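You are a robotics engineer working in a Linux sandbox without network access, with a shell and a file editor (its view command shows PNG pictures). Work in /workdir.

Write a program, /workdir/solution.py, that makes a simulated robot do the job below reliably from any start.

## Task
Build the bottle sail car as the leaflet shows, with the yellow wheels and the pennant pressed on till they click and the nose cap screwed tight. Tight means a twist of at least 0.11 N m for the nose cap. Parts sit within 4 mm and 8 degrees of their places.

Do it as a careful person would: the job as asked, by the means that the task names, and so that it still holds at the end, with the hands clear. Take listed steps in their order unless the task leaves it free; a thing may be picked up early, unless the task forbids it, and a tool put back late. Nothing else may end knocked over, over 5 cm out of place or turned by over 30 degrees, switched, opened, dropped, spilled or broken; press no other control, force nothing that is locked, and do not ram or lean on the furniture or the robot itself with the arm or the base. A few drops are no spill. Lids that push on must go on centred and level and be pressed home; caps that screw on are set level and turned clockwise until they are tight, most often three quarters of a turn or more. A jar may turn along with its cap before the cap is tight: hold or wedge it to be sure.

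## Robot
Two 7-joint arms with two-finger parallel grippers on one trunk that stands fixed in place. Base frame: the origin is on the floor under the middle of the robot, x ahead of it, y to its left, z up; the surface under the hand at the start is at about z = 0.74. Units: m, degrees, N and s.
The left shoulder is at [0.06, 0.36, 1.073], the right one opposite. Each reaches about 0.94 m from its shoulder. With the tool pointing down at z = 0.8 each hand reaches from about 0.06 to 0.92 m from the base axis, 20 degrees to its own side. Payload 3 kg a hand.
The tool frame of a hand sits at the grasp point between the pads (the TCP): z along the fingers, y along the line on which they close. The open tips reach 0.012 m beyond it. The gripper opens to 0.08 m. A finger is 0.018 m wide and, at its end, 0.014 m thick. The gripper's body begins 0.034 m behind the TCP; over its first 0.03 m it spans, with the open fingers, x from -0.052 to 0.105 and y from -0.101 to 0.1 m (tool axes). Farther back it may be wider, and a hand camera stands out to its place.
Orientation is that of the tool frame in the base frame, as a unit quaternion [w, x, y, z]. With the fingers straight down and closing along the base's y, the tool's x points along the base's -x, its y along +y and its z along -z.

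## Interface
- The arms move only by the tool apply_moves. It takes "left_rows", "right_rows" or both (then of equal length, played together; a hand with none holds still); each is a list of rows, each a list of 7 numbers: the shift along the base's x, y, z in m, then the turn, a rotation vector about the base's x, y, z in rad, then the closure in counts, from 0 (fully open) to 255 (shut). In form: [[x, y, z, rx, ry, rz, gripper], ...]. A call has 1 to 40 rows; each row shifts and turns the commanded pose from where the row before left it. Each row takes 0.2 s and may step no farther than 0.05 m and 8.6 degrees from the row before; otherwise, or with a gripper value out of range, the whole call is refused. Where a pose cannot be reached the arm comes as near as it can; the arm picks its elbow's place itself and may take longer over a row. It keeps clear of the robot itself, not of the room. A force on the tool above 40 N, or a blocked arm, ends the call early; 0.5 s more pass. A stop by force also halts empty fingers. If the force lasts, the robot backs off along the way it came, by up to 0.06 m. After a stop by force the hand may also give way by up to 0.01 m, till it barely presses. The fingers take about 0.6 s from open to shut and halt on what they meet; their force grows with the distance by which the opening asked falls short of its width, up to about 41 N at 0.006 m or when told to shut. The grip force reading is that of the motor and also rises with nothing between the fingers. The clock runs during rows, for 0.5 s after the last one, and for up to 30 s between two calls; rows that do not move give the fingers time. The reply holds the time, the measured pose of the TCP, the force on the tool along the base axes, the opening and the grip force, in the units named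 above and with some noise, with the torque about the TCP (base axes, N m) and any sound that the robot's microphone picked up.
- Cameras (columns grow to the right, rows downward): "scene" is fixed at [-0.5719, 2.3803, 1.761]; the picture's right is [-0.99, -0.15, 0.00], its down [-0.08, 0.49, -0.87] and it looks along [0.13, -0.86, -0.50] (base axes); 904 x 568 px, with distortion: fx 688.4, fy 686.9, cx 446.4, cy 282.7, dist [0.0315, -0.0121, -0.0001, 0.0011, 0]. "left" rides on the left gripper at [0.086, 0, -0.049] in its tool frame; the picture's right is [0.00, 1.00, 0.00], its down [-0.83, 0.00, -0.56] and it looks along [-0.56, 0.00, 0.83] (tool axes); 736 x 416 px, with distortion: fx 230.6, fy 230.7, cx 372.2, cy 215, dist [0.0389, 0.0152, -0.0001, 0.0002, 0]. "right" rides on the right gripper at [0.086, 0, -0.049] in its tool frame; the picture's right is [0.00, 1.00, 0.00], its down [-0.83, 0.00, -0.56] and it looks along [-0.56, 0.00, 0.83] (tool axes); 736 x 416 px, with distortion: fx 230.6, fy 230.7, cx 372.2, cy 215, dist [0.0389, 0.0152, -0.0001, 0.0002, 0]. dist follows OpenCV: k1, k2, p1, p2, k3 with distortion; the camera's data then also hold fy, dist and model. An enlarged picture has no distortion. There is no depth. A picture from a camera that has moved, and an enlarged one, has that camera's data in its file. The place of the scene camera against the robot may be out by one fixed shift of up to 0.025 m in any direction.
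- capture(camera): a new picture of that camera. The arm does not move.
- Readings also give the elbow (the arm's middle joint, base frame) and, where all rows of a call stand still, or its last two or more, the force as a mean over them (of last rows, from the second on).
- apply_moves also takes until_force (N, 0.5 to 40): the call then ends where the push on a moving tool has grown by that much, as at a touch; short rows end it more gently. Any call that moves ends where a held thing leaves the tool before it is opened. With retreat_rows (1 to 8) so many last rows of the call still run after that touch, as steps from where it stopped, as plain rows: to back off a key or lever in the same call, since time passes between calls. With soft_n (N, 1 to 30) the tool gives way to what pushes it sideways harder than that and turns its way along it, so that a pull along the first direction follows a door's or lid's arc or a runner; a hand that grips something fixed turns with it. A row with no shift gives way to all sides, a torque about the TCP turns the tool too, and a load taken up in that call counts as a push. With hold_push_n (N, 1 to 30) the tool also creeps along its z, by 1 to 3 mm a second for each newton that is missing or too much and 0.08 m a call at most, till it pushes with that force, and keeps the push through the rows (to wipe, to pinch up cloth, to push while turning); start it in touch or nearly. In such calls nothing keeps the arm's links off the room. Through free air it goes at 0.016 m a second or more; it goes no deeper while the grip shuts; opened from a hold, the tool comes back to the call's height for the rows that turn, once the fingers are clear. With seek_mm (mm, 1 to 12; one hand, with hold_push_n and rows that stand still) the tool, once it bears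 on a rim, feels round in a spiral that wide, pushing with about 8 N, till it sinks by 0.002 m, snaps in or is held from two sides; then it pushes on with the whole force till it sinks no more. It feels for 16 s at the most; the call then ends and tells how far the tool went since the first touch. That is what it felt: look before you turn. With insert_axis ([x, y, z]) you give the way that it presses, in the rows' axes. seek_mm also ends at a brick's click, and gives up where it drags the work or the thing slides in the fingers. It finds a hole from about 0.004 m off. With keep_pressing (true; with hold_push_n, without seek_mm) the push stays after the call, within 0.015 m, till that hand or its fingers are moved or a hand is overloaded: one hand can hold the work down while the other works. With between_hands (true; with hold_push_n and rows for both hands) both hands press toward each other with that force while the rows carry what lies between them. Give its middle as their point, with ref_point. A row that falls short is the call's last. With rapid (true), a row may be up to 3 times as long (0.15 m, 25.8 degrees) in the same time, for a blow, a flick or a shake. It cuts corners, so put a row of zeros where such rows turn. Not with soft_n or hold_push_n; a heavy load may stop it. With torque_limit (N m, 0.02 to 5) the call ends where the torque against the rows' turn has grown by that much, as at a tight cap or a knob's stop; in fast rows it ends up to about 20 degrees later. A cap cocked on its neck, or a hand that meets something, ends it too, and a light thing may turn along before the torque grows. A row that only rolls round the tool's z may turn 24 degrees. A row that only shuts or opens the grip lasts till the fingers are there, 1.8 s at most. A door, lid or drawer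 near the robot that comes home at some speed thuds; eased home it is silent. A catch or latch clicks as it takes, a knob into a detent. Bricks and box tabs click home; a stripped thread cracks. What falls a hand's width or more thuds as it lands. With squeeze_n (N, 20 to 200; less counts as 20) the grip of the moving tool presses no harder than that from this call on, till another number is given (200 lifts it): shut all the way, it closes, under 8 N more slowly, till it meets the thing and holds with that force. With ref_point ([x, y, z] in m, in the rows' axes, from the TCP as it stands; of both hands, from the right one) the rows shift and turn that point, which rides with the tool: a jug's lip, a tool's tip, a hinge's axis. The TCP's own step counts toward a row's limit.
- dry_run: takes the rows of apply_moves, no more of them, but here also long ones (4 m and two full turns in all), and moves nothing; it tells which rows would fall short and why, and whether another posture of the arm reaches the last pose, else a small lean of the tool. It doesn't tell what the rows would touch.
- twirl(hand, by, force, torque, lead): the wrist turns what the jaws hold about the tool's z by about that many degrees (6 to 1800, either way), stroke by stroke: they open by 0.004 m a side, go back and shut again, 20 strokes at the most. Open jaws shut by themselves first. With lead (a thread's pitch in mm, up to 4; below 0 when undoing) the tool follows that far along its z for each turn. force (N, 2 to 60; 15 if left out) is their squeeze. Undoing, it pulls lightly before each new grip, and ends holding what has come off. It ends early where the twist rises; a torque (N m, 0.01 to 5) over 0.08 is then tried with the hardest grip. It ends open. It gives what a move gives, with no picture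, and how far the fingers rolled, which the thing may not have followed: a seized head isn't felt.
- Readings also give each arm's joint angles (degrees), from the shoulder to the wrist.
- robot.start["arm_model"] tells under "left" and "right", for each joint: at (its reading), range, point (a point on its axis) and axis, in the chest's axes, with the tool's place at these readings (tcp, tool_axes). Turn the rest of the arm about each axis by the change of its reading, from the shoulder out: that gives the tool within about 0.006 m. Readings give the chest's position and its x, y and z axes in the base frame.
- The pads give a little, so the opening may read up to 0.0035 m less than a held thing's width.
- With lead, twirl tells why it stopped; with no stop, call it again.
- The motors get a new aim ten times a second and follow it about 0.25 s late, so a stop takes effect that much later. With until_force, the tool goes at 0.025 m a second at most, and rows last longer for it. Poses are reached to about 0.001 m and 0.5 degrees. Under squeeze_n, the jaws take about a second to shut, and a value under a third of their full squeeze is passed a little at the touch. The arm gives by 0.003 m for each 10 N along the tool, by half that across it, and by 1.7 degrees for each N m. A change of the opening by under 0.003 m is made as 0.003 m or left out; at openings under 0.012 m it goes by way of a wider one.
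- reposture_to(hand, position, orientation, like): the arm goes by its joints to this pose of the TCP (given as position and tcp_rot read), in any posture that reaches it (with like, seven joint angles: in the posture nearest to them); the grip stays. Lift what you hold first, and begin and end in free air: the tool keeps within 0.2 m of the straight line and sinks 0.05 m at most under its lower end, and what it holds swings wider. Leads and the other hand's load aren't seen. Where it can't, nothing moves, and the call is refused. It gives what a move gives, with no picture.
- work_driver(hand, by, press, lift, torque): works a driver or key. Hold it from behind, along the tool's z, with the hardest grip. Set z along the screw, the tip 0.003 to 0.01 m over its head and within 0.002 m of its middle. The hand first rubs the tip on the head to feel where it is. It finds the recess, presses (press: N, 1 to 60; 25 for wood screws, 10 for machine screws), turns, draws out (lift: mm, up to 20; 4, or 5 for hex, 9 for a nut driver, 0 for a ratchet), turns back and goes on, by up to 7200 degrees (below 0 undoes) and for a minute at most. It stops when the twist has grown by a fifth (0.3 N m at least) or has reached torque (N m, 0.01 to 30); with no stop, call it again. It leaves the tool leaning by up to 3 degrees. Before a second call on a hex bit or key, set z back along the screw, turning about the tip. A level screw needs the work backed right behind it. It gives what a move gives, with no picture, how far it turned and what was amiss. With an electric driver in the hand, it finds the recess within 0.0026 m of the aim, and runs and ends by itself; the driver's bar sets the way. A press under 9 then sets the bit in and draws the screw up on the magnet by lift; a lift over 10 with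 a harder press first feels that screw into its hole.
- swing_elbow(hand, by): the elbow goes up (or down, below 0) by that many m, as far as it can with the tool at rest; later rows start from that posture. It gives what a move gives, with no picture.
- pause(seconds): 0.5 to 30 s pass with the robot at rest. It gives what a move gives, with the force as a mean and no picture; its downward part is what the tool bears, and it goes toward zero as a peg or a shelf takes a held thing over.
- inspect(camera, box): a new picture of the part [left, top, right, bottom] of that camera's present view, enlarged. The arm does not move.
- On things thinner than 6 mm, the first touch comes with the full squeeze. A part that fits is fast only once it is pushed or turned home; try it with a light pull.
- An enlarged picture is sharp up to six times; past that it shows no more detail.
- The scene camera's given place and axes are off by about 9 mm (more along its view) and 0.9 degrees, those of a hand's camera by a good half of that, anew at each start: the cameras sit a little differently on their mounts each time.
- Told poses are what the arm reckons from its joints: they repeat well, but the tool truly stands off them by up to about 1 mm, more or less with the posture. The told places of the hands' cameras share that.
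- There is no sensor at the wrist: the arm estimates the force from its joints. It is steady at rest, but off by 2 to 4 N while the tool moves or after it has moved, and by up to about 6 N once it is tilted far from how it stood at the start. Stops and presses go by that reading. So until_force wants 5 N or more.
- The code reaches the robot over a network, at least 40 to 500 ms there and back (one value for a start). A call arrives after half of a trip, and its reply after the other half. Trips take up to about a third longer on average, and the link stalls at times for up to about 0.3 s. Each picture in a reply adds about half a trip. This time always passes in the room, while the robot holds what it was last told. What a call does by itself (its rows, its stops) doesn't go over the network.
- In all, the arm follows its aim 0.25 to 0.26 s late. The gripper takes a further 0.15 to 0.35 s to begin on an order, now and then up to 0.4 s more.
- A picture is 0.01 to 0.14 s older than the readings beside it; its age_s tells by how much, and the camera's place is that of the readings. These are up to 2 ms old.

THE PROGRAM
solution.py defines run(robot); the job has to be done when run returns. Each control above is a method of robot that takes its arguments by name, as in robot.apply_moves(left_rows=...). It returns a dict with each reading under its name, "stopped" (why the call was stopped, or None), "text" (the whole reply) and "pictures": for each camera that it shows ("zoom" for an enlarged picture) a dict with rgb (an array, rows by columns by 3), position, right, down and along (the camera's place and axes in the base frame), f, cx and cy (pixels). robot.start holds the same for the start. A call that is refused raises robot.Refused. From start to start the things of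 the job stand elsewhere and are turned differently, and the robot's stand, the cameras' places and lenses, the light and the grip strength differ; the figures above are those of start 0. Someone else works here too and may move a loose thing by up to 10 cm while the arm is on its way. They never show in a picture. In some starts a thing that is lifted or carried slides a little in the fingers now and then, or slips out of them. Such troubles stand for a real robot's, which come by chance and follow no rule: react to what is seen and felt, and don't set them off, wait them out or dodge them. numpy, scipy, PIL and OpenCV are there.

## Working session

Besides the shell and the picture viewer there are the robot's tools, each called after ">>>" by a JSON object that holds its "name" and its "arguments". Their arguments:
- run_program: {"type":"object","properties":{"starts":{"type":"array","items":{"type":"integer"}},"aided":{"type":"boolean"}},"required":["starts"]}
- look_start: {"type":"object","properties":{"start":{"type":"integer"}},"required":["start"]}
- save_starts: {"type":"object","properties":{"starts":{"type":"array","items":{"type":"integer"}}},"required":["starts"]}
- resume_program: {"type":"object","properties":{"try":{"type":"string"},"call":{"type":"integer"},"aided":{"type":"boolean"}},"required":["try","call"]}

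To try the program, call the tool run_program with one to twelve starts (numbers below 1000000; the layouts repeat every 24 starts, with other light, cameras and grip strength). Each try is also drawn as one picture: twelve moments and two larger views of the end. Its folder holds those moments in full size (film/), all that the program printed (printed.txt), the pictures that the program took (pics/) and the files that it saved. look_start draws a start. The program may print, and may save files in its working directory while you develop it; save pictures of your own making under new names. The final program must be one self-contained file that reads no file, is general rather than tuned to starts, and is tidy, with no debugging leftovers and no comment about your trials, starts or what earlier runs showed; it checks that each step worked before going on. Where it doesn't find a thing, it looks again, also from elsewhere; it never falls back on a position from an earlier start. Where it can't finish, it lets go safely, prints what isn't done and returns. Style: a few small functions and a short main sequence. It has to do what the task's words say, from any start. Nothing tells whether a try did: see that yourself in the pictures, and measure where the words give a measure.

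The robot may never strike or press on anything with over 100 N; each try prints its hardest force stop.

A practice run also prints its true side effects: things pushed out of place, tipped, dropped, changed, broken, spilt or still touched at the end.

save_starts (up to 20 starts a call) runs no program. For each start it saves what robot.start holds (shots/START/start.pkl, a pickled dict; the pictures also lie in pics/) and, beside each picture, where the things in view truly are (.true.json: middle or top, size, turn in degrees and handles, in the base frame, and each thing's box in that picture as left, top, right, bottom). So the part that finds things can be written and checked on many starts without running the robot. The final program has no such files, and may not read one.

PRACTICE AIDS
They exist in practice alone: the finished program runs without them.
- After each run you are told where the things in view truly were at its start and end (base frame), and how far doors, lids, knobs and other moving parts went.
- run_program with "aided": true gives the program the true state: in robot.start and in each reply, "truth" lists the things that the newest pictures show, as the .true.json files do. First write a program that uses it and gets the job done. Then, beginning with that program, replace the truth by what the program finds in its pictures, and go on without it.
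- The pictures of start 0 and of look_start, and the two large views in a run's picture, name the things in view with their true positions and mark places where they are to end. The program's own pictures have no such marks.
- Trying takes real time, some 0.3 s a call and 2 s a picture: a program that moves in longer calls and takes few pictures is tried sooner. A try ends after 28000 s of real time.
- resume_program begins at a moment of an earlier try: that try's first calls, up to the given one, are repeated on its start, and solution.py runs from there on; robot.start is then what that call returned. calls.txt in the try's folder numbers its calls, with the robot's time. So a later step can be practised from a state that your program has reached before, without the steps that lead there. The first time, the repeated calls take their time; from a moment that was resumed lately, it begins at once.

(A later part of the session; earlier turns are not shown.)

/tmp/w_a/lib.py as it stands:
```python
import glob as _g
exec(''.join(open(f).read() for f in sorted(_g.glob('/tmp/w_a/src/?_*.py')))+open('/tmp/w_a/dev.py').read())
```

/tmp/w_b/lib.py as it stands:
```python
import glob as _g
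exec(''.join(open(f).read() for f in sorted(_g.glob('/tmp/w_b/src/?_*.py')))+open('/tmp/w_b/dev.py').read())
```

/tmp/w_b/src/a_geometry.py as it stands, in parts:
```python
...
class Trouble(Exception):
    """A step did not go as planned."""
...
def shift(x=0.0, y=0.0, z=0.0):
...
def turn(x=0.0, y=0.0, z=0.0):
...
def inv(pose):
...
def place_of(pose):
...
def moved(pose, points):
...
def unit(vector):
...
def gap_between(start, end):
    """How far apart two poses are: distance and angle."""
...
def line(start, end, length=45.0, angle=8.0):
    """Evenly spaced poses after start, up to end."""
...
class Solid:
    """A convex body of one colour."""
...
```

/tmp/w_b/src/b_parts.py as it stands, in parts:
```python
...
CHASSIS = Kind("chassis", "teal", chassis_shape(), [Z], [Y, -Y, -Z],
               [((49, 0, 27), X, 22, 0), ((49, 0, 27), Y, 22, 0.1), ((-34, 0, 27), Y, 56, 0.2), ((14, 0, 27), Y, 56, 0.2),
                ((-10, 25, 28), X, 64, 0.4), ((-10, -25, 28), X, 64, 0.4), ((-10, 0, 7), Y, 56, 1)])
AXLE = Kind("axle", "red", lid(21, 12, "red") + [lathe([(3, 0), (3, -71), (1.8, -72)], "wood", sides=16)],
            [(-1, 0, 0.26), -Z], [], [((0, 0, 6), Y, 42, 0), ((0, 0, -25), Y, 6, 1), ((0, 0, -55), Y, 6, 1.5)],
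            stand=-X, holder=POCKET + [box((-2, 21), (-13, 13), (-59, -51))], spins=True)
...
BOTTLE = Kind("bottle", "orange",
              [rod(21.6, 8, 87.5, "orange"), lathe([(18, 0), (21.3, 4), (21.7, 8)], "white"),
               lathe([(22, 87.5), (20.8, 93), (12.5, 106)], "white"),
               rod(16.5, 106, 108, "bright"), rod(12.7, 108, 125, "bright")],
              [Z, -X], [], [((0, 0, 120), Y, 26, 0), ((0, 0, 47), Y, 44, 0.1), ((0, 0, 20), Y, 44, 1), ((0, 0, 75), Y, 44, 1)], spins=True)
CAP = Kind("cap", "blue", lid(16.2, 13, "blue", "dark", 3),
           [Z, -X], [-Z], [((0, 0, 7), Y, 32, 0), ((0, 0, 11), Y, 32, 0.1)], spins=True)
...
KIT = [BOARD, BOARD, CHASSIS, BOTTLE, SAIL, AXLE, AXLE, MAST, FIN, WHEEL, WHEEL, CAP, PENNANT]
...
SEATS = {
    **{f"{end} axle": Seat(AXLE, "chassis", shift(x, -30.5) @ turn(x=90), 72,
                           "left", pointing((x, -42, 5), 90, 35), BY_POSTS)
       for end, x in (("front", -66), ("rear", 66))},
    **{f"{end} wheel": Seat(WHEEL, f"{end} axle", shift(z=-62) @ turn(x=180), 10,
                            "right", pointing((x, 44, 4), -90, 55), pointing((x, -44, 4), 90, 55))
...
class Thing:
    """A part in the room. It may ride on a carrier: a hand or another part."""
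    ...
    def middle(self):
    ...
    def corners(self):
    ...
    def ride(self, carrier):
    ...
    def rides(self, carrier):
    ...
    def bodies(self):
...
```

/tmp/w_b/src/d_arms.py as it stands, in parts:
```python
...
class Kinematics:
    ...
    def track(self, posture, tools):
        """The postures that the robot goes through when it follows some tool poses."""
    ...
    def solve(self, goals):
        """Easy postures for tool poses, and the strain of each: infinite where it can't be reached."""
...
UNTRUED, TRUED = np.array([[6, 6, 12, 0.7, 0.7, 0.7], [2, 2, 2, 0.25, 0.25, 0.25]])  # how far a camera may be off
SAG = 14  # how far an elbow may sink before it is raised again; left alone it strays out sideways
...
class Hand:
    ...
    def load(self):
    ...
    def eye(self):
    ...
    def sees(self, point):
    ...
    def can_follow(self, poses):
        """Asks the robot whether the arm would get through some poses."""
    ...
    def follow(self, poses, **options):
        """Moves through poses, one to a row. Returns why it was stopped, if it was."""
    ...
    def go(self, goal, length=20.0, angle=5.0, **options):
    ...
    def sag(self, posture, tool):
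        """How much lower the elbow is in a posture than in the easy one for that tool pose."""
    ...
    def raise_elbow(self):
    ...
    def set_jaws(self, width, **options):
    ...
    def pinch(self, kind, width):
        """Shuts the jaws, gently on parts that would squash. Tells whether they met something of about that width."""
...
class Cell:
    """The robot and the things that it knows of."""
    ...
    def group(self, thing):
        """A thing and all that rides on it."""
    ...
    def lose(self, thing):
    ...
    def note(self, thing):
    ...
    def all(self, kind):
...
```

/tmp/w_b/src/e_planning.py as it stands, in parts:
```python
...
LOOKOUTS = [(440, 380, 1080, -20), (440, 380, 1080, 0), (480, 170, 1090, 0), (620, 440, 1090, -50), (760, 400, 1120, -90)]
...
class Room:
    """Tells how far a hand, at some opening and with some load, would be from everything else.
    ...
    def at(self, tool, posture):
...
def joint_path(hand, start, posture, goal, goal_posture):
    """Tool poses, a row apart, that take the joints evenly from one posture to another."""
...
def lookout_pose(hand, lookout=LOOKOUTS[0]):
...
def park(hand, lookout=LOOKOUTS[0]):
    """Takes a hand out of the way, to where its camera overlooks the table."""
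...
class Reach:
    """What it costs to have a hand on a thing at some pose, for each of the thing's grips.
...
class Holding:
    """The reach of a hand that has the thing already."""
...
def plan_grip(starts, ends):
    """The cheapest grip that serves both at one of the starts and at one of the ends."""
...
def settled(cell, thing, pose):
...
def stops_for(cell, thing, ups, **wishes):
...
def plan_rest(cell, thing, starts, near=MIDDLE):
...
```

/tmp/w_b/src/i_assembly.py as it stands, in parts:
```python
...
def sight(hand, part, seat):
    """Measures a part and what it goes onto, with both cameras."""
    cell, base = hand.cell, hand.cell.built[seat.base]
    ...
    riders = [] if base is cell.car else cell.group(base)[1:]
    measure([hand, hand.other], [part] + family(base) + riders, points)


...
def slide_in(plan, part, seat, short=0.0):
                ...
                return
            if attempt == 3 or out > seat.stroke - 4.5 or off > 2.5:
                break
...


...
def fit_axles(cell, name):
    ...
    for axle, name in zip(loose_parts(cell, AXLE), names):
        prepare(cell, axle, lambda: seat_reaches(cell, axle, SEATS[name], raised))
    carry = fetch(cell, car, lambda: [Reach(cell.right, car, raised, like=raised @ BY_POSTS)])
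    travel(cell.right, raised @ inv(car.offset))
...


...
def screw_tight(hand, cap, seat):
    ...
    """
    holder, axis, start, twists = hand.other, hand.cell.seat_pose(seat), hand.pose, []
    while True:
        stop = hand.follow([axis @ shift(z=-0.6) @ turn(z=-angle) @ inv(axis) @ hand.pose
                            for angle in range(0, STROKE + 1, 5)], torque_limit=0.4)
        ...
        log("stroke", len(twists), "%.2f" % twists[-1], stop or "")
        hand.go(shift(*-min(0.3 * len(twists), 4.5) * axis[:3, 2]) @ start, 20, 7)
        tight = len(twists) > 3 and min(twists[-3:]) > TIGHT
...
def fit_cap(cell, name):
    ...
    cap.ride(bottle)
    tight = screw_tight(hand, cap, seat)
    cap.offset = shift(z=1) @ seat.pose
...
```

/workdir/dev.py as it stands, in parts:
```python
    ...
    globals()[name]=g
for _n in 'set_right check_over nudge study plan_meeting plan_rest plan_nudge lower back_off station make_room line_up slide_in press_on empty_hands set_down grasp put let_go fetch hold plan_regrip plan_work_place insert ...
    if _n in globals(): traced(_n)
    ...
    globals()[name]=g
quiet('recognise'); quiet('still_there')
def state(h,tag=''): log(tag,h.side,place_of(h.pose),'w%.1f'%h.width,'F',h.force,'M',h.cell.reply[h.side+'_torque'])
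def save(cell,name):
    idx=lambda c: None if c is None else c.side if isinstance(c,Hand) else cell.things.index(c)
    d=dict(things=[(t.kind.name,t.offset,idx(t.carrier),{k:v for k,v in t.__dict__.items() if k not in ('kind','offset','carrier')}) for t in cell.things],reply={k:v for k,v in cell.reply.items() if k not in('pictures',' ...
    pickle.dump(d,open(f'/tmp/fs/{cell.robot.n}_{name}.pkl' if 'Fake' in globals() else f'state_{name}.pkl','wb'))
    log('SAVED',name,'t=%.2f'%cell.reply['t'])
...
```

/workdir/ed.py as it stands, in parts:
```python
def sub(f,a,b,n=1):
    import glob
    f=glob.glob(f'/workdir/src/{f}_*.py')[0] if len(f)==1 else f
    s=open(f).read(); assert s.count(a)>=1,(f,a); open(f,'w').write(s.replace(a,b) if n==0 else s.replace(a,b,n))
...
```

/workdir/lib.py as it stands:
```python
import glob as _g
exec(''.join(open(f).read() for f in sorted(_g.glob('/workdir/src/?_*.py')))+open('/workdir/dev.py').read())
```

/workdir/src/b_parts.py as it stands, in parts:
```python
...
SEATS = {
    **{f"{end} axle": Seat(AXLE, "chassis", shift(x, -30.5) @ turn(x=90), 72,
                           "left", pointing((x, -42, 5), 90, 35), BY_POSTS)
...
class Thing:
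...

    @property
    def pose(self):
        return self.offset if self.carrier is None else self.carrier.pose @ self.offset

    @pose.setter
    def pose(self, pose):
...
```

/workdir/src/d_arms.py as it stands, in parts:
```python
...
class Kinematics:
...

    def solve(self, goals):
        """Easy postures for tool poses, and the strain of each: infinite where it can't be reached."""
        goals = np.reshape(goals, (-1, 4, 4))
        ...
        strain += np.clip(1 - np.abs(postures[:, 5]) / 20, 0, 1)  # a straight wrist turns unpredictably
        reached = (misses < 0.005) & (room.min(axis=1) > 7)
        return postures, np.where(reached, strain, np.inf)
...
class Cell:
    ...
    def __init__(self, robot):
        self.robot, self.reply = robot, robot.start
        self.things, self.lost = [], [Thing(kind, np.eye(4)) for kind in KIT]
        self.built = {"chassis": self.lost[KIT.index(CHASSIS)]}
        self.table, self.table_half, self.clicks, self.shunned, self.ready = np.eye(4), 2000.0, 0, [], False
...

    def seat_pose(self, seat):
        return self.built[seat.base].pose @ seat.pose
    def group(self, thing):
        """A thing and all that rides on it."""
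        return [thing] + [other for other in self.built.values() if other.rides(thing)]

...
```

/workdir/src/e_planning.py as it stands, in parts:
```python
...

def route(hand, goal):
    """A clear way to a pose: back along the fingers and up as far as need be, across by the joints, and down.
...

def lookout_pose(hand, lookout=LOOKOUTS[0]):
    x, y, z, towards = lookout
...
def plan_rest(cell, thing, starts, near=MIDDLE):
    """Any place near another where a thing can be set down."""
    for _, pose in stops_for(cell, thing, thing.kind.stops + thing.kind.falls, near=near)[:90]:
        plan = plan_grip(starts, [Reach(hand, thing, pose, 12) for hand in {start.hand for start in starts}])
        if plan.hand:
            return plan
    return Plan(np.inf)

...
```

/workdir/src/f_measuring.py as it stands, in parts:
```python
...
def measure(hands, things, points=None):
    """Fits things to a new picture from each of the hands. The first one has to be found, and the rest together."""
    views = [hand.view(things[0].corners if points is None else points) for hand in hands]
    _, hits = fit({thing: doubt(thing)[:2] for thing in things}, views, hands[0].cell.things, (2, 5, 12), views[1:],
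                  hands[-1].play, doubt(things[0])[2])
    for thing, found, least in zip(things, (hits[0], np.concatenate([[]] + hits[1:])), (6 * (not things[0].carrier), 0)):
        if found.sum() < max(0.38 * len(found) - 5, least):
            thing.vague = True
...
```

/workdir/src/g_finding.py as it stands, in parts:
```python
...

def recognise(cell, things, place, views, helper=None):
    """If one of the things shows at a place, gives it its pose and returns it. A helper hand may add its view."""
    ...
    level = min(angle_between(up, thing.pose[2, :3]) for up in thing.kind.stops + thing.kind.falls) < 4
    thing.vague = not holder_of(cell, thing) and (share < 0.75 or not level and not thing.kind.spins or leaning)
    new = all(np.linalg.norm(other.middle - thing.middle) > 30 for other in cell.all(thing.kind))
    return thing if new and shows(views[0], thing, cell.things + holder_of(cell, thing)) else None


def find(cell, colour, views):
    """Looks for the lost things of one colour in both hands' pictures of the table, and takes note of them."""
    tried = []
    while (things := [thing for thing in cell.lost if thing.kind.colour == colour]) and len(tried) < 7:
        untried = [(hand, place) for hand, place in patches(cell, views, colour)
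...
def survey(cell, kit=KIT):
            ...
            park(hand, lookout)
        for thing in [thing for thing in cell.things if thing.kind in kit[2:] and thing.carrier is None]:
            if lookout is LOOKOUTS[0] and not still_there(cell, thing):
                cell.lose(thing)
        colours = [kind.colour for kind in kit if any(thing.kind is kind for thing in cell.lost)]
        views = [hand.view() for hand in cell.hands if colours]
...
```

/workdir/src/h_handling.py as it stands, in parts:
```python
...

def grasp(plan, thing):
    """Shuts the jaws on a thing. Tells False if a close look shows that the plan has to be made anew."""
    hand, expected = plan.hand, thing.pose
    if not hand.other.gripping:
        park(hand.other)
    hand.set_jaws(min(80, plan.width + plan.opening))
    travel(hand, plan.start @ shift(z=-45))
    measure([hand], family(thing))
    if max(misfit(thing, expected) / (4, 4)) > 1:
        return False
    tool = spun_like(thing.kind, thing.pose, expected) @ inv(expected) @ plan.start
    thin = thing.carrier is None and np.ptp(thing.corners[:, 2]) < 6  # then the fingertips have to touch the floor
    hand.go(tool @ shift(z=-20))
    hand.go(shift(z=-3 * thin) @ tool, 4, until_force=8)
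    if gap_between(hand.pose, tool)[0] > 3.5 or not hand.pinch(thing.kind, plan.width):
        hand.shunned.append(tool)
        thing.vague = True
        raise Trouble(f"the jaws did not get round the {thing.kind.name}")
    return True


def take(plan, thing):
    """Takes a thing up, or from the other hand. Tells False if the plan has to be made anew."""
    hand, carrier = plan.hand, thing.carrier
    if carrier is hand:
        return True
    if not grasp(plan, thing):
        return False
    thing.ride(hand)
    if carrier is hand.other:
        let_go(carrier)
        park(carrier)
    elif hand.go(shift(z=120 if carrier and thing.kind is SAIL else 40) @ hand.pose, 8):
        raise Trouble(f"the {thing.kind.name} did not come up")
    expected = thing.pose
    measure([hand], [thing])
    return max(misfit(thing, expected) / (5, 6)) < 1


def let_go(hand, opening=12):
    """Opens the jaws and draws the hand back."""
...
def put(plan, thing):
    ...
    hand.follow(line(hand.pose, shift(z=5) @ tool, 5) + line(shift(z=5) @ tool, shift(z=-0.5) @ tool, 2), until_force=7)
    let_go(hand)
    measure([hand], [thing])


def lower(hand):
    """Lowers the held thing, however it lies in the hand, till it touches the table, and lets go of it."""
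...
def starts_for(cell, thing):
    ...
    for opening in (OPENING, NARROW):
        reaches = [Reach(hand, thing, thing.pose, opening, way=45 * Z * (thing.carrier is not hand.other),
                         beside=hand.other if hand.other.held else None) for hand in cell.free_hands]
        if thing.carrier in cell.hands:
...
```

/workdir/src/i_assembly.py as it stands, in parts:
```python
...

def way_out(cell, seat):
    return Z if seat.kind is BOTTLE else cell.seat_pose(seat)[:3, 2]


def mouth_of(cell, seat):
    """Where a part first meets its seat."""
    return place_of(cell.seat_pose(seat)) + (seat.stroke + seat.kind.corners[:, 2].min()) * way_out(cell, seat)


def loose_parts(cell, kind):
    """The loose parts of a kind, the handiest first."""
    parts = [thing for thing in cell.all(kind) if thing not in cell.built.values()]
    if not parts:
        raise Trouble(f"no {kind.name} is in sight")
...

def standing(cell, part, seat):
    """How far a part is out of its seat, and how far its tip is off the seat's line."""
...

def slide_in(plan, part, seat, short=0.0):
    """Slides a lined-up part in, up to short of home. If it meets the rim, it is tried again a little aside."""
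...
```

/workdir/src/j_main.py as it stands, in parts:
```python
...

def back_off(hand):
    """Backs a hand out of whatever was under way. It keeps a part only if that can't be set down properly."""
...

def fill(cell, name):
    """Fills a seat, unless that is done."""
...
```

```bash
cd /workdir && cp -r src /tmp/src_030 && cat > /tmp/p1.py <<'EOF'
import sys; sys.path.insert(0,'/workdir')
from ed import *
# --- low, slow carrying
cut('e','def route(hand, goal):','def lookout_pose','''def finer(path, length, angle=8.4):
    """The poses after the first one of a path, with more between them where the steps are longer than given."""
    return [pose for a, b in zip(path, path[1:]) for pose in line(a, b, length, angle)]


def sunk(room, posture, path, depths, berth):
    """A path with its poses lower by up to some depths, as far as that leaves a berth round the hand."""
    arm, depths = room.hand.arm, np.array(depths, float)
    for i, posture in enumerate(arm.track(posture, path)):
        column = [shift(z=-depth) @ path[i] for depth in np.arange(10, depths[i] + 1, 10)]
        free = itertools.takewhile(lambda each: room.at(*each) > berth + 2, zip(column, arm.track(posture, column)))
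        depths[i] = 10 * len(list(free))
    rows = np.arange(len(path))
    depths = (depths + 20 * (np.abs(rows[:, None] - rows) - 1).clip(0)).min(axis=1)
    return [shift(z=-depth) @ pose for depth, pose in zip(depths, path)]


def route(hand, goal):
    """A clear way to a pose: back along the fingers and up as far as need be, across by the joints, and down.

    A load is carried low. The way comes in two legs if the elbow has to be raised before the way down.
    """
    arm, room, ends = hand.arm, Room(hand, hand.width, hand.other, hand.load), np.array([hand.pose, goal])
    gaps = np.minimum([room.at(hand.pose, hand.posture), room.at(goal, arm.solve(goal)[0][0])], 10) - 1

    def ending(posture, path, berth):
        checks = np.array(finer(path, 20))
        aways = np.linalg.norm(checks[:, None, :2, 3] - ends[:, :2, 3], axis=2)
        margins = (gaps + 0.15 * (aways - 20).clip(0)).min(axis=1).clip(max=berth)
        for tool, posture, margin in zip(checks, arm.track(posture, checks), margins):
            if room.at(tool, posture) < margin:
                return None
        return posture

    def legs(backs, over, berth):
        across, down = finer([ends[0], backs[0], over[0]], 30) + over, over[-1:] + finer([over[-1], backs[1], goal], 30)
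        if (posture := ending(hand.posture, across, berth)) is not None:
            sags = hand.sag(posture, down[0]) > SAG
            posture = arm.solve(down[0])[0][0] if sags else posture
            if ending(posture, down, berth) is not None and hand.can_follow(across + down):
                return [across, down] if sags else [across + down]
        return None

    for berth, height, back in itertools.product((22, 6), (0, 30, 80, 150, 230, 320), (0, 50)):
        backs = ends @ shift(z=-back)
        lifts = (backs[:, 2, 3].min() + height - backs[:, 2, 3]).clip(0)
        tops = [shift(z=lift) @ pose for lift, pose in zip(lifts, backs)]
        (easy,), (strain,) = arm.solve(tops[1], spare=3)
        if np.isinf(strain) or gaps[1] < -3:
            continue
        posture = list(arm.track(hand.posture, finer([ends[0], backs[0], tops[0]], 30)))[-1]
        over = tops[:1] + joint_path(hand, tops[0], posture, tops[1], easy)
        if high := legs(backs, over, berth):
            depths, berth = [lifts[0], *[height] * (len(over) - 2), lifts[1]], min(berth, 14)
            return hand.load and height > 30 and legs(backs, sunk(room, posture, over, depths, berth), berth) or high
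    return None


def travel(hand, goal, legs=None):
    """Takes a hand to a pose, slowly if it has a load.

    If there is no way, the other hand makes room, unless it is holding something, or the hand feels its way up.
    """
    legs, other = legs or route(hand, goal), hand.other
    if not legs and not other.gripping and (away := route(other, lookout_pose(other))):
        travel(other, lookout_pose(other), away)
        legs = route(hand, goal)
    if not legs and Room(hand, hand.width, other, hand.load).at(hand.pose, hand.posture) < 0:
        hand.go(shift(z=50) @ hand.pose, 5, until_force=7)
        legs = route(hand, goal)
    stop = None if legs else "there is no clear way"
    for number, leg in enumerate(legs or ()):
        if number and not stop:
            hand.raise_elbow()
        stop = stop or hand.follow((finer([hand.pose] + leg, 18) if hand.load else leg) + leg[-1:] * 2)
    if stop or max(gap_between(hand.pose, goal) / (4, 2)) > 1:
        hand.shunned.append(goal)
        raise Trouble(f"the {hand.side} hand did not arrive: {stop}")


''')
sub('d','''    def solve(self, goals):
        """Easy postures for tool poses, and the strain of each: infinite where it can't be reached."""''','''    def solve(self, goals, spare=13):
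        """Easy postures for tool poses, and the strain of each: infinite where a joint has too little to spare."""''')
sub('d','(room.min(axis=1) > 7)','(room.min(axis=1) > spare)')
# --- lodged parts
sub('d','''        self.things, self.lost = [], [Thing(kind, np.eye(4)) for kind in KIT]
        self.built = {"chassis": self.lost[KIT.index(CHASSIS)]}''','''        self.parts = [Thing(kind, np.eye(4)) for kind in KIT]
        self.things, self.lost, self.built = [], list(self.parts), {"chassis": self.parts[KIT.index(CHASSIS)]}''')
sub('d','[other for other in self.built.values() if other.rides(thing)]','[other for other in self.parts if other.rides(thing)]')
sub('d','''    def seat_pose(self, seat):''','''    @property
    def next_seat(self):
        return next((seat for name, seat in SEATS.items() if name not in self.built), None)

    def seat_pose(self, seat):''')
cut('i','def way_out(cell, seat):','def mouth_of','')
cut('i','def standing(cell, part, seat):','def slide_in','')
open('/workdir/src/f_measuring.py','a').write('''

def way_out(cell, seat):
    return Z if seat.kind is BOTTLE else cell.seat_pose(seat)[:3, 2]


def standing(cell, part, seat):
    """How far a part is out of its seat, and how far its tip is off the seat's line."""
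    home, way = cell.seat_pose(seat), way_out(cell, seat)
    tip = (0, 0, part.kind.corners[:, 2].min())
    away = moved(part.pose, tip) - moved(home, tip)
    return away @ way, np.linalg.norm(np.cross(away, way))
''')
sub('g','''def find(cell, colour, views):
    """Looks for the lost things of one colour in both hands' pictures of the table, and takes note of them."""
    tried = []
''','''def lodges(cell, part, seat):
    """Tells whether a lost part is stuck somewhere on the way into its seat. If so, it rides there."""
    home, way, base = cell.seat_pose(seat), way_out(cell, seat), cell.built[seat.base]
    poses = [shift(*out * way) @ home @ turn(z=spin) for out in np.arange(0, seat.stroke + 1, 3)
             for spin in range(0, 360 if seat.base == "mast" else 1, 20)]
    for hand in [hand for hand in cell.hands if hand.sees(place_of(home))]:
        view = hand.view(np.vstack([moved(pose, part.kind.envelope.corners) for pose in poses]))
        part.pose = max(poses, key=lambda pose: Match(view, Thing(part.kind, pose), 3, base.bodies()).support())
        part.ride(base)
        fit({part: (part.pose, 2 * doubt(part)[2])}, [view], cell.things, (3, 8), (), hand.play)
        if shows(view, part, cell.things, 0.65) and standing(cell, part, seat)[1] < 4:
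            return True
        part.ride(None)
    return False


def find(cell, colour, views):
    """Looks for the lost things of one colour in both hands' pictures of the table, and takes note of them."""
    tried, seat = [], cell.next_seat
    for part in [part for part in cell.lost if seat and part.kind is seat.kind and part.kind.colour == colour][:1]:
        if cell.car in cell.things and cell.group(cell.car)[-1] in cell.built.values() and lodges(cell, part, seat):
            cell.note(part)
''')
EOF
python /tmp/p1.py; grep -n "cell.group(cell.car)\[-1\]" src/*.py | cut -c1-60
```

```text
src/g_finding.py:159:        if cell.car in cell.things and 
```

```bash
cd /workdir && cat > /tmp/p2.py <<'EOF'
import sys; sys.path.insert(0,'/workdir')
from ed import *
cut('g','def lodges(cell, part, seat):','    poses = [shift(*out','''def lodges(cell, part):
    """Tells whether a part that was lost near its seat is stuck somewhere on the way in. If so, it rides there."""
    seat, car = cell.next_seat, cell.car
    if not (seat and part.kind is seat.kind and car in cell.things and len(cell.group(car)) == len(cell.built)
            and np.linalg.norm(part.middle - car.middle) < 300):
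        return False
    home, way, base = cell.seat_pose(seat), way_out(cell, seat), cell.built[seat.base]
''')
cut('g','    tried, seat = [], cell.next_seat','    while (things :=','''    for part in [part for part in cell.lost if part.kind.colour == colour]:
        if lodges(cell, part):
            cell.note(part)
    tried = []
''')
sub('g','''        for thing in [thing for thing in cell.things if thing.kind in kit[2:] and thing.carrier is None]:
            if lookout is LOOKOUTS[0] and not still_there(cell, thing):
                cell.lose(thing)
''','''        for thing in [thing for thing in cell.things if thing.kind in kit[2:] and thing.carrier not in cell.hands]:
            loose = thing is cell.car or thing not in cell.built.values()
            if lookout is LOOKOUTS[0] and loose and not still_there(cell, thing):
                cell.lose(thing)
''')
sub('g','''def recognise(cell, things, place, views, helper=None):''','''def tell_ends(cell, cap, views):
    """Turns the cap's model so that its dark hollow is at the right end. Tells whether the views showed that."""
    facing = [unit(place_of(view.camera) - cap.middle) @ cap.pose[:3, 2] for view in views]
    best, flip = np.abs(facing).argmax(), shift(*2 * CAP.middle) @ turn(x=180)
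    if abs(facing[best]) > 0.35:
        cap.pose = cap.pose @ flip if facing[best] > 0 else cap.pose
        fit({cap: doubt(cap)[:2]}, views, cell.things, (2,), (), UNTRUED)
        if Match(views[best], cap, 1, cap.bodies()).hits("dark").mean() < 0.45:
            cap.pose = cap.pose @ flip
    return abs(facing[best]) > 0.35


def recognise(cell, things, place, views, helper=None):''')
sub('g','''or not level and not thing.kind.spins or leaning)
''','''or not level and not thing.kind.spins or leaning)
    thing.vague |= thing.kind is CAP and not tell_ends(cell, thing, views)
''')
sub('f','''    views = [hand.view(things[0].corners if points is None else points) for hand in hands]
''','''    first, before = things[0], things[0].pose
    views = [hand.view(first.corners if points is None else points) for hand in hands]
''')
sub('f','''                  hands[-1].play, doubt(things[0])[2])
    for thing, found, least in zip(things, (hits[0], np.concatenate([[]] + hits[1:])), (6 * (not things[0].carrier), 0)):
''','''                  hands[-1].play, doubt(first)[2])
    first.vague |= not first.carrier and max(misfit(first, before) / (5, 8)) > 1 and share_of(hits[0]) < 0.85
    for thing, found, least in zip(things, (hits[0], np.concatenate([[]] + hits[1:])), (6 * (not first.carrier), 0)):
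''')
sub('e','''    for _, pose in stops_for(cell, thing, thing.kind.stops + thing.kind.falls, near=near)[:90]:
        plan = plan_grip(starts, [Reach(hand, thing, pose, 12) for hand in {start.hand for start in starts}])
        if plan.hand:
            return plan
''','''    for up in thing.kind.stops + thing.kind.falls:
        for _, pose in stops_for(cell, thing, [up], near=near)[:40]:
            plan = plan_grip(starts, [Reach(hand, thing, pose, 12) for hand in {start.hand for start in starts}])
            if plan.hand:
                return plan
''')
# handling
cut('h','def grasp(plan, thing):','def let_go','''def grasp(plan, thing):
    """Shuts the jaws on a thing. Tells False if a close look shows that the plan has to be made anew."""
    hand, expected, opening = plan.hand, thing.pose, min(80, plan.width + plan.opening)
    if not hand.other.gripping:
        park(hand.other)
    hand.set_jaws(opening)
    travel(hand, plan.start @ shift(z=-45))
    measure([hand] + [hand.other] * (thing is hand.other.held), family(thing))
    if max(misfit(thing, expected) / (4, 4)) > 1:
        return False
    tool = spun_like(thing.kind, thing.pose, expected) @ inv(expected) @ plan.start
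    thin = thing.carrier is None and np.ptp(thing.corners[:, 2]) < 6  # then the fingertips have to touch the floor
    hand.go(tool @ shift(z=-20))
    hand.go(shift(z=-3 * thin) @ tool, 4, until_force=8)
    if gap_between(hand.pose, tool)[0] > 3.5 or not hand.pinch(thing.kind, plan.width):
        hand.set_jaws(opening)
        hand.go(tool @ shift(z=-45), 10)
        hand.shunned.append(tool)
        thing.vague = True
        raise Trouble(f"the jaws did not get round the {thing.kind.name}")
    return True


def way_off(cell, thing):
    """The shift that takes a thing clear of where it lies, or of the seat that it is stuck in."""
    if not isinstance(thing.carrier, Thing):
        return 42 * Z * (thing.carrier is None)
    seat = cell.next_seat
    return (seat.stroke + 12 - standing(cell, thing, seat)[0]) * way_out(cell, seat)


def take(plan, thing):
    """Takes a thing up, or from the other hand. Tells False if the plan has to be made anew."""
    hand, carrier = plan.hand, thing.carrier
    if carrier is hand:
        return True
    if not grasp(plan, thing):
        return False
    lifted = shift(*way_off(hand.cell, thing)) @ hand.pose
    thing.ride(hand)
    thing.vague = False
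    if carrier is hand.other:
        let_go(carrier)
        park(carrier)
    elif hand.go(lifted, 8):
        raise Trouble(f"the {thing.kind.name} did not come up")
    expected = thing.pose
    measure([hand], [thing])
    return max(misfit(thing, expected) / (5, 6)) < 1


''')
sub('h','''    let_go(hand)
    cell.lose(thing)


def nudge''','''    let_go(hand)
    thing.pose, thing.vague = settled(cell, thing, thing.pose), True


def nudge''')
sub('h','''        reaches = [Reach(hand, thing, thing.pose, opening, way=45 * Z * (thing.carrier is not hand.other),
''','''        reaches = [Reach(hand, thing, thing.pose, opening, way=way_off(cell, thing),
''')
sub('i','''        prepare(cell, axle, lambda: seat_reaches(cell, axle, SEATS[name], raised))
''','''        if axle.carrier is not car:
            prepare(cell, axle, lambda: seat_reaches(cell, axle, SEATS[name], raised))
''')
sub('i','out > seat.stroke - 4.5 or','out > seat.stroke - 2.2 or')
sub('b','shift(x, -30.5) @ turn(x=90), 72','shift(x, -30.5, -0.4) @ turn(x=90), 72')
sub('i','''    """Measures a part and what it goes onto, with both cameras."""''','''    """Measures a part and what it goes onto. The other hand's camera helps, unless the bottle is in its way."""''')
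sub('i','measure([hand, hand.other], [part] + family(base) + riders, points)','measure([hand] + [hand.other] * (part.kind is not CAP), [part] + family(base) + riders, points)')
cut('j','def back_off(hand):','def fill(','''def set_aside(hand):
    """Sets the part in a hand down. It is kept only if there is no proper way to do so."""
    cell, thing = hand.cell, hand.held
    try:
        measure([hand], [thing])
        if (plan := plan_rest(cell, thing, [Holding(hand)], thing.middle[:2])).hand:
            put(plan, thing)
    except Trouble as trouble:
        print(trouble)
        if hand.held:
            lower(hand)


def recover(cell):
    """Backs both hands out of whatever was under way."""
    for hand in cell.hands:
        if hand.held and hand.width < 1.5:
            cell.lose(hand.held)
        if hand.held and hand.way_back is not None:
            hand.go(hand.way_back, 3, 2)
            hand.way_back = None
    for hand in sorted(cell.hands, key=lambda hand: hand.held is cell.car):
        if hand.held is cell.car:
            lower(hand)
        elif hand.gripping and not hand.held:
            let_go(hand)
    for hand in cell.hands:
        if hand.held:
            set_aside(hand)


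''')
EOF
python /tmp/p2.py; grep -n "def fit_cap" -A32 src/i_assembly.py | head -5; grep -n "cell.lost=\[\]" dev.py t9.py | cut -c1-120; cat tw.py | head -40
```

```text
185:def fit_cap(cell, name):
186-    """The right hand holds the bottle while the left one screws the cap on."""
187-    seat, hand, bottle = SEATS[name], cell.left, cell.built["bottle"]
188-    station(cell, [name], -90)
189-    cap, plan = fetch_for(cell, seat, cell.car.pose)
dev.py:117:    cell.lost=[]
t9.py:20:    truth_world(cell,truths.load(cell.robot.n)); cell.lost=[]; cell.built={'chassis':cell.all(CHASSIS)[0]}
# world from truth (dev only)
def holder_kind(kind): return kind.holder
def truth_world(cell,T):
    out=[]
    for t in T:
        c=1000*np.array(t['centre']); n=t['name']; yaw=t['yaw']; z=1000*t['foot_top_z'][0]
        def put(k,up,yaw,z,hold=False):
            th=Thing(k,k.resting(up,yaw,np.r_[c[:2],z])); out.append(th)
            if hold: out.append(Thing(holder_kind(k),th.pose))
        if 'chassis' in n: put(CHASSIS,Z,yaw,740)
        elif 'axle' in n: put(AXLE,-X,yaw-90,749,True)
        elif 'cap wheel' in n: put(WHEEL,-X,yaw+90,749,True)
        elif 'bottle' in n: put(BOTTLE,Z,0,z)
        elif 'nose cap' in n: put(CAP,Z,0,z)
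        elif 'fin' in n: put(FIN,Z,yaw,749,True)
        elif 'sail mast' in n: put(MAST,Z,yaw,749,True)
        elif 'striped' in n: put(SAIL,Z,yaw,749,True)
        elif 'pennant' in n: put(PENNANT,(-0.2,1,0),yaw,float(740 if c[2]<750 else 749))
        elif 'board' in n: put(BOARD,Z,yaw,740)
        elif 'leaflet' in n: out.append(Thing(LEAFLET,shift(c[0],c[1],740)@turn(z=yaw+90)@shift(-96)))
    cell.things=out
```

```bash
cd /workdir && cat > /tmp/p3.py <<'EOF'
import sys; sys.path.insert(0,'/workdir')
from ed import *
sub('i','''    holder, axis, start, twists = hand.other, hand.cell.seat_pose(seat), hand.pose, []
''','''    holder, axis, start, twists = hand.other, hand.cell.seat_pose(seat), hand.pose, []
    out = max(0, standing(hand.cell, cap, seat)[0] - 0.5)
''')
sub('i','min(0.3 * len(twists), 4.5)','min(0.3 * len(twists), out)')
cut('i','def fit_cap(cell, name):','    tight = screw_tight','''def start_cap(cell, cap, seat):
    """Gets the cap onto the neck and into the left hand, ready for a stroke, and the bottle into the right one."""
    hand, bottle = cell.left, cell.built["bottle"]
    if cap.carrier is bottle:
        hold(cell.right, bottle, seat.hold)
        hold(hand, cap, inv(cell.car.pose) @ swings(seat, cell.seat_pose(seat))[0] @ cell.car.pose @ seat.tool)
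        return
    _, plan = fetch_for(cell, seat, cell.car.pose)
    stand_by(plan)
    hold(cell.right, bottle, seat.hold)
    plan = plan._replace(end=swings(seat, cell.seat_pose(seat))[0] @ plan.end)
    line_up(plan, cap, seat)
    slide_in(plan, cap, seat, 5.5)
    push(plan, cap, seat, 4)
    sight(hand, cap, seat)
    log("cap stands", standing(cell, cap, seat))
    cap.ride(bottle)


def fit_cap(cell, name):
    """The right hand holds the bottle while the left one screws the cap on."""
    seat, hand, cap = SEATS[name], cell.left, loose_parts(cell, CAP)[0]
    station(cell, [name], -90)
    start_cap(cell, cap, seat)
''')
sub('/workdir/dev.py','    cell.lost=[]\n','    cell.lost=[]; cell.parts=[t for t in cell.things if t.kind in KIT]\n')
sub('/workdir/t9.py','cell.lost=[]; cell.built','cell.lost=[]; cell.parts=[t for t in cell.things if t.kind in KIT]; cell.built')
sub('/workdir/dev.py',"lower back_off station","lower set_aside station")
sub('/workdir/dev.py',"quiet('recognise'); quiet('still_there')","""quiet('recognise'); quiet('still_there')
_lodges=lodges
def lodges(cell,part):
    r=_lodges(cell,part)
    if r: log('  LODGED',part.kind.name,standing(cell,part,cell.next_seat))
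    return r""")
EOF
python /tmp/p3.py; sed -n '/^def screw_tight/,/^def fit_from_above/p' src/i_assembly.py; ./fakeall.sh a 16 15 7 0
```

```text
def screw_tight(hand, cap, seat):
    """Turns the cap clockwise till three strokes running have ended tight. Tells whether they did.

    The twist of a stroke is what the two hands feel go when the jaws open.
    """
    holder, axis, start, twists = hand.other, hand.cell.seat_pose(seat), hand.pose, []
    out = max(0, standing(hand.cell, cap, seat)[0] - 0.5)
    while True:
        stop = hand.follow([axis @ shift(z=-0.6) @ turn(z=-angle) @ inv(axis) @ hand.pose
                            for angle in range(0, STROKE + 1, 5)], torque_limit=0.4)
        strain = hand.torque - holder.torque
        hand.set_jaws(40)
        twists.append(0.4 if "torque" in (stop or "") else (strain - hand.torque + holder.torque) @ axis[:3, 2] / 2)
        log("stroke", len(twists), "%.2f" % twists[-1], stop or "")
        hand.go(shift(*-min(0.3 * len(twists), out) * axis[:3, 2]) @ start, 20, 7)
        tight = len(twists) > 3 and min(twists[-3:]) > TIGHT
        if tight or len(twists) == 32:
            return tight
        if not hand.pinch(CAP, 32):
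            hand.cell.lose(cap)
            raise Trouble("the cap has come off")


def start_cap(cell, cap, seat):
    """Gets the cap onto the neck and into the left hand, ready for a stroke, and the bottle into the right one."""
    hand, bottle = cell.left, cell.built["bottle"]
    if cap.carrier is bottle:
        hold(cell.right, bottle, seat.hold)
        hold(hand, cap, inv(cell.car.pose) @ swings(seat, cell.seat_pose(seat))[0] @ cell.car.pose @ seat.tool)
        return
    _, plan = fetch_for(cell, seat, cell.car.pose)
    stand_by(plan)
    hold(cell.right, bottle, seat.hold)
    plan = plan._replace(end=swings(seat, cell.seat_pose(seat))[0] @ plan.end)
    line_up(plan, cap, seat)
    slide_in(plan, cap, seat, 5.5)
    push(plan, cap, seat, 4)
    sight(hand, cap, seat)
    log("cap stands", standing(cell, cap, seat))
    cap.ride(bottle)


def fit_cap(cell, name):
    """The right hand holds the bottle while the left one screws the cap on."""
    seat, hand, cap = SEATS[name], cell.left, loose_parts(cell, CAP)[0]
    station(cell, [name], -90)
    start_cap(cell, cap, seat)
    tight = screw_tight(hand, cap, seat)
    cap.offset = shift(z=1) @ seat.pose
    measure([hand], family(cap))
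    log("cap ends", standing(cell, cap, seat), six(cap.offset))
    if standing(cell, cap, seat)[0] > 2.8:
        hand.pinch(CAP, 32)
        cap.ride(hand)
        raise Trouble("the cap does not screw down")
    if not tight:
        print("The cap is screwed down, but it may not be tight.")
    leave(hand, cap, name)
    let_go(cell.right)


def fit_from_above(cell, name):
```

```bash
cd /workdir && python - <<'EOF'
import sys; sys.path.insert(0,'/workdir')
from ed import *
sub('i','''        cap.ride(hand)
        raise Trouble("the cap does not screw down")''','''        cap.ride(hand)
        hand.way_back = shift(*25 * way_out(cell, seat)) @ hand.pose
        raise Trouble("the cap does not screw down")''')
EOF
cat trec.py; cat replay.py; grep -h "recognise.*blue" runs/030*/log.txt runs/026*/log.txt | cut -c1-150
```

```text
# trec.py run [n...] : replays recognise calls, prints old and new
import sys,re
from replay import *
run=sys.argv[1]; old={int(m[1]):m[2] for m in re.finditer(r'recognise#(\d+) (.*)',open(f'runs/{run}/log.txt').read())}
class H:
    def __init__(s,v,play): s.v=v; s.play=play
    def sees(s,p): return s.v is not None
    def view(s,*a): return s.v
ims=[]
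for n in (list(map(int,sys.argv[2:])) or sorted(old)):
    d=pickle.load(open(f'runs/{run}/rec{n:03d}.pkl','rb'))
    V=[View(picture(run,v),inv(v['told'])@v['camera'],v['gains'],[(Solid(c),p) for c,p in v['blockers']]) for v in d['views']]
    cell=Cell.__new__(Cell); cell.things=[Thing(kind_of(k),p) for k,p in d['things']]; cell.built={}; cell.table,cell.table_half=d['table']
    own=d.get('own',1); cell.hands=[H(V[own] if len(V)>own else None,d['play'])]
    t=time.time(); r=recognise(cell,[Thing(KINDS[k],np.eye(4)) for k in d['cand']],d['place'],V[:own],cell.hands[0])
    print(n,'old',re.sub(r'array|\s+',' ',old[n].split('->')[1])[:95],'\n    new',r and (r.kind.name,r.middle.round().tolist(),r.pose[2,:3].round(2).tolist(),round(heading(r.pose[:3,0])),'vague'*bool(r.vague)),'%.1fs'%(time.time()-t),flush=True)
    if r: print('    STAT',run[-3:],n,r.kind.name,r.middle.round().tolist(),*['%.2f/%.2f'%(m.hits(r.kind.colour).mean(),m.hits().mean()) for m in (Match(v,r,1,[b for t in cell.things+[r]+holder_of(cell,r) for b in t.bodies()]) for v in V) if len(m.offsets)],'vague'*bool(r.vague))
    ims+=[draw(v,[r] if r else [],cell.things) for v in (V+V)[:2]]
if len(sys.argv)>2: out(ims)
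# replay.py: from replay import *; things,doubts,views,args=load_fit(run,n)
exec(open('/workdir/lib.py').read()); exec(open('/workdir/tw.py').read())
import json,glob,meas
@functools.lru_cache(None)
def index(run): return [(f,json.load(open(f))) for f in sorted(glob.glob(f'/workdir/runs/{run}/pics/*zoom.json'))]
def picture(run,v):
    c=[f for f,d in index(run) if abs(d['f']-v['f'])<.2 and abs(d['cx']-v['centre'][0])<.2 and np.abs(1000*np.array(d['position'])-place_of(v['told'])).max()<.11]
    return meas.load(c[-1].replace('.json','.png'))
def kind_of(n): return KINDS[n] if n in KINDS else holder_kind(KINDS[n.replace(' holder','')])
def load_fit(run,n):
    d=pickle.load(open(f'/workdir/runs/{run}/fit{n:03d}.pkl','rb'))
    T=[Thing(kind_of(k),p) for k,p,c in d['things']]
    for t,(k,p,c) in zip(T,d['things']):
        if c is not None: t.ride(T[c])
    V=[]
    for v in d['views']:
        w=View(picture(run,v),inv(v['told'])@v['camera'],v['gains'],[(Solid(c),p) for c,p in v['blockers']]); V.append(w)
    loose=[w for w,v in zip(V,d['views']) if v['loose']]
    return T,{T[i]:x for i,x in d['doubts']},V,(d['reach'] if np.ndim(d['reach']) else (2,5,12),loose,np.array(d['play']) if d['play'] is not None and len(d['play'])==6 else TRUED)
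def out(ims,cols=2,f='/tmp/m.png'):
    ims=list(ims)+[ims[0]*0]*(-len(ims)%cols)
    cv2.imwrite(f,np.vstack([np.hstack(ims[i:i+cols]) for i in range(0,len(ims),cols)])[...,::-1])
 128.0   recognise#25 blue [530. 465. 780.] -> ('cap', [548.0, 470.0, 749.0], [-0.35, 0.15, 0.92], 131, 'vague') 6.6s
 145.6   recognise#32 blue [705. 470. 780.] -> ('cap', [741.0, 477.0, 747.0], [-0.0, -0.0, 1.0], 1, '') 2.1s
 356.4   recognise#62 blue [705. 470. 780.] -> ('cap', [742.0, 477.0, 747.0], [-0.0, -0.0, 1.0], 1, '') 2.6s
1240.9   recognise#139 blue [679. 104. 780.] -> ('cap', [705.0, 84.0, 756.0], [-1.0, -0.0, -0.0], -82, '') 1.8s
1527.6   recognise#155 blue [783. -40. 742.] -> ('cap', [782.0, -35.0, 746.0], [-0.0, 0.0, 1.0], 2, '') 2.7s
1629.7   recognise#163 blue [754.  81. 780.] -> ('cap', [785.0, 58.0, 756.0], [-1.0, -0.0, -0.0], -84, '') 4.3s
1836.6   recognise#175 blue [744. -15. 780.] -> ('cap', [774.0, -44.0, 756.0], [-1.0, 0.0, -0.01], -91, '') 3.9s
 129.4   recognise#35 blue [779.  28. 780.] -> ('cap', [822.0, -9.0, 747.0], [-0.0, -0.01, 1.0], 2, '') 2.3s
 117.5   recognise#33 blue [849. 503. 780.] -> ('cap', [901.0, 513.0, 746.0], [0.0, 0.0, 1.0], 1, '') 2.3s
 109.8   recognise#25 blue [647. 510. 780.] -> ('cap', [678.0, 519.0, 746.0], [-0.0, -0.0, 1.0], 3, '') 2.3s
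 135.3   recognise#24 blue [588.  35. 780.] -> ('cap', [613.0, -2.0, 747.0], [-0.0, -0.0, 1.0], -1, '') 2.1s
```

```bash
cd /workdir && export OMP_NUM_THREADS=1 && sed -i 's/cell.built={}; cell.table/cell.built={}; cell.parts=[]; cell.table/' trec.py && for r in 030_start154 030_start155 030_start156 026_start125 026_start126 026_start128; do n=$(grep -o "recognise#[0-9]* blue" runs/$r/log.txt | grep -o "[0-9]*" | tr '\n' ' '); python trec.py $r $n 2>&1 | grep -v STAT | cut -c1-140; done; cat /tmp/w_a/out/*.txt
```

```text
25 old  ('cap', [548.0, 470.0, 749.0], [-0.35, 0.15, 0.92], 131, 'vague') 6.6s 
    new ('cap', [548.0, 469.0, 749.0], [-0.36, 0.15, 0.92], 132, 'vague') 22.3s
32 old  ('cap', [741.0, 477.0, 747.0], [-0.0, -0.0, 1.0], 1, '') 2.1s 
    new None 7.5s
62 old  ('cap', [742.0, 477.0, 747.0], [-0.0, -0.0, 1.0], 1, '') 2.6s 
    new None 6.9s
139 old  ('cap', [705.0, 84.0, 756.0], [-1.0, -0.0, -0.0], -82, '') 1.8s 
    new ('cap', [705.0, 83.0, 756.0], [-1.0, -0.0, 0.0], 7, '') 6.6s
155 old  ('cap', [782.0, -35.0, 746.0], [-0.0, 0.0, 1.0], 2, '') 2.7s 
    new ('cap', [782.0, -35.0, 745.0], [0.01, 0.02, -1.0], 1, '') 8.1s
163 old  ('cap', [785.0, 58.0, 756.0], [-1.0, -0.0, -0.0], -84, '') 4.3s 
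    new ('cap', [785.0, 57.0, 756.0], [-1.0, -0.0, -0.01], 95, '') 6.0s
175 old  ('cap', [774.0, -44.0, 756.0], [-1.0, 0.0, -0.01], -91, '') 3.9s 
    new ('cap', [774.0, -46.0, 756.0], [-1.0, -0.0, -0.0], 174, '') 6.2s
35 old  ('cap', [822.0, -9.0, 747.0], [-0.0, -0.01, 1.0], 2, '') 2.3s 
    new ('cap', [822.0, -8.0, 747.0], [-0.0, -0.0, 1.0], 2, '') 6.2s
33 old  ('cap', [901.0, 513.0, 746.0], [0.0, 0.0, 1.0], 1, '') 2.3s 
    new ('cap', [899.0, 513.0, 746.0], [0.0, 0.0, 1.0], 1, '') 4.4s
25 old  ('cap', [678.0, 519.0, 746.0], [-0.0, -0.0, 1.0], 3, '') 2.3s 
    new ('cap', [677.0, 519.0, 746.0], [-0.0, -0.0, 1.0], 3, '') 4.4s
24 old  ('cap', [613.0, -2.0, 747.0], [-0.0, -0.0, 1.0], -1, '') 2.1s 
    new None 4.0s
== layout 15
== layout 16
   CLASH left otherhand -1 chassis/1 1 |all -1 -1.3 t=123 in ['<genexpr>', 'fit_axles', 'slide_in']
   CLASH left otherhand -1 axle/1 -1 |all -1 -1.3 t=124 in ['fit_axles', 'leave', 'let_go', 'set_jaws']
```

```bash
cd /workdir && export OMP_NUM_THREADS=1 && python - <<'EOF'
import sys; sys.path.insert(0,'/workdir')
from ed import *
cut('g','''    if abs(facing[best]) > 0.35:
        cap.pose = cap.pose @ flip if''','def recognise','''    if abs(facing[best]) < 0.35:
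        return False
    hollow = Thing(CAP, cap.pose @ flip if facing[best] > 0 else cap.pose)
    fit({hollow: doubt(hollow)[:2]}, views, cell.things, (2,), (), TRUED)
    if (Match(views[best], hollow, 1, hollow.bodies()).hits("dark").mean() > 0.45) == (facing[best] > 0):
        cap.pose = cap.pose @ flip
        fit({cap: doubt(cap)[:2]}, views, cell.things, (2,), (), TRUED)
    return True


''')
EOF
cat > /tmp/tc.sh <<'EOF'
for r in 030_start154 030_start155 026_start128; do n=$(grep -o "recognise#[0-9]* blue" runs/$r/log.txt | grep -o "[0-9]*" | tr '\n' ' '); python trec.py $r $n 2>&1 | grep -v STAT | cut -c1-140; done
EOF
sed -i "s/round(heading(r.pose\[:3,0\])),'vague'\*bool(r.vague)),'%.1fs'/r.pose[:3,2].round(1).tolist(),'vague'*bool(r.vague)),'%.1fs'/" trec.py; bash /tmp/tc.sh; cat /tmp/w_a/out/*.txt
```

```text
25 old  ('cap', [548.0, 470.0, 749.0], [-0.35, 0.15, 0.92], 131, 'vague') 6.6s 
    new ('cap', [548.0, 470.0, 749.0], [-0.35, 0.15, 0.92], [-0.1, 0.4, 0.9], 'vague') 13.3s
32 old  ('cap', [741.0, 477.0, 747.0], [-0.0, -0.0, 1.0], 1, '') 2.1s 
    new ('cap', [741.0, 477.0, 747.0], [-0.0, -0.0, 1.0], [0.0, 0.0, 1.0], '') 3.4s
62 old  ('cap', [742.0, 477.0, 747.0], [-0.0, -0.0, 1.0], 1, '') 2.6s 
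    new ('cap', [742.0, 477.0, 747.0], [-0.0, -0.0, 1.0], [0.0, 0.0, 1.0], '') 3.4s
139 old  ('cap', [705.0, 84.0, 756.0], [-1.0, -0.0, -0.0], -82, '') 1.8s 
    new ('cap', [705.0, 84.0, 756.0], [-1.0, -0.0, -0.0], [0.3, 1.0, -0.0], '') 4.9s
155 old  ('cap', [782.0, -35.0, 746.0], [-0.0, 0.0, 1.0], 2, '') 2.7s 
    new ('cap', [782.0, -35.0, 745.0], [0.01, 0.02, -1.0], [0.0, -0.0, -1.0], '') 5.0s
163 old  ('cap', [785.0, 58.0, 756.0], [-1.0, -0.0, -0.0], -84, '') 4.3s 
    new ('cap', [785.0, 57.0, 756.0], [-1.0, -0.0, -0.01], [0.1, -1.0, -0.0], '') 4.8s
175 old  ('cap', [774.0, -44.0, 756.0], [-1.0, 0.0, -0.01], -91, '') 3.9s 
    new ('cap', [774.0, -46.0, 756.0], [-1.0, -0.0, -0.0], [0.0, -1.0, -0.0], '') 4.5s
24 old  ('cap', [613.0, -2.0, 747.0], [-0.0, -0.0, 1.0], -1, '') 2.1s 
    new ('cap', [613.0, -2.0, 747.0], [-0.0, -0.0, 1.0], [0.0, 0.0, 1.0], '') 4.1s
== layout 15
   NOWAY ['take', 'grasp', 'grasp'] from [ 440.  380. 1080.] wall 224 armwall 244 |all 30 to [588. 598. 800.] armwall 2 wall 3 |all 2 strain [0.] [-27. -38.  21. 153.  21.  56. -40.] [ -29.   38.    3.  104.    5.   58. -165.]
== layout 16
   CLASH left otherhand -1 chassis/1 1 |all -1 -1.3 t=123 in ['<genexpr>', 'fit_axles', 'slide_in']
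   CLASH left otherhand -1 axle/1 -1 |all -1 -1.3 t=124 in ['fit_axles', 'leave', 'let_go', 'set_jaws']
The sail car is built.
   built 10 sim 802 s, calls 303, cpu 176 s swings 1
== layout 7
```

```bash
cd /workdir && export OMP_NUM_THREADS=1 && cat > /tmp/tl.py <<'EOF'
import sys; sys.path.insert(0,'/workdir')
from replay import *
run='030_start154'
d=pickle.load(open(f'runs/{run}/rec049.pkl','rb'))
V=[View(picture(run,v),inv(v['told'])@v['camera'],v['gains'],[(Solid(c),p) for c,p in v['blockers']]) for v in d['views']]
class H:
    def __init__(s,v,play): s.v=v; s.play=play
    def sees(s,p): return True
    def view(s,*a): return s.v
ims=[]
for v in V:
    cell=Cell.__new__(Cell); cell.things=[Thing(kind_of(k),p) for k,p in d['things']]; cell.built={'chassis':cell.all(CHASSIS)[0]}
    ax=Thing(AXLE,cell.car.pose); cell.parts=cell.things+[ax]; cell.hands=[H(v,d['play'])]
    t=time.time(); r=lodges(cell,ax); print(r,standing(cell,ax,cell.next_seat),time.time()-t)
    ims.append(draw(v,[ax,cell.car],cell.things))
out(ims)
EOF
python /tmp/tl.py
```

```text
True (np.float64(46.00944116014837), np.float64(2.7892350819175546)) 0.6071228981018066
True (np.float64(52.88923898668301), np.float64(0.7606786962546301)) 0.49430131912231445
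```

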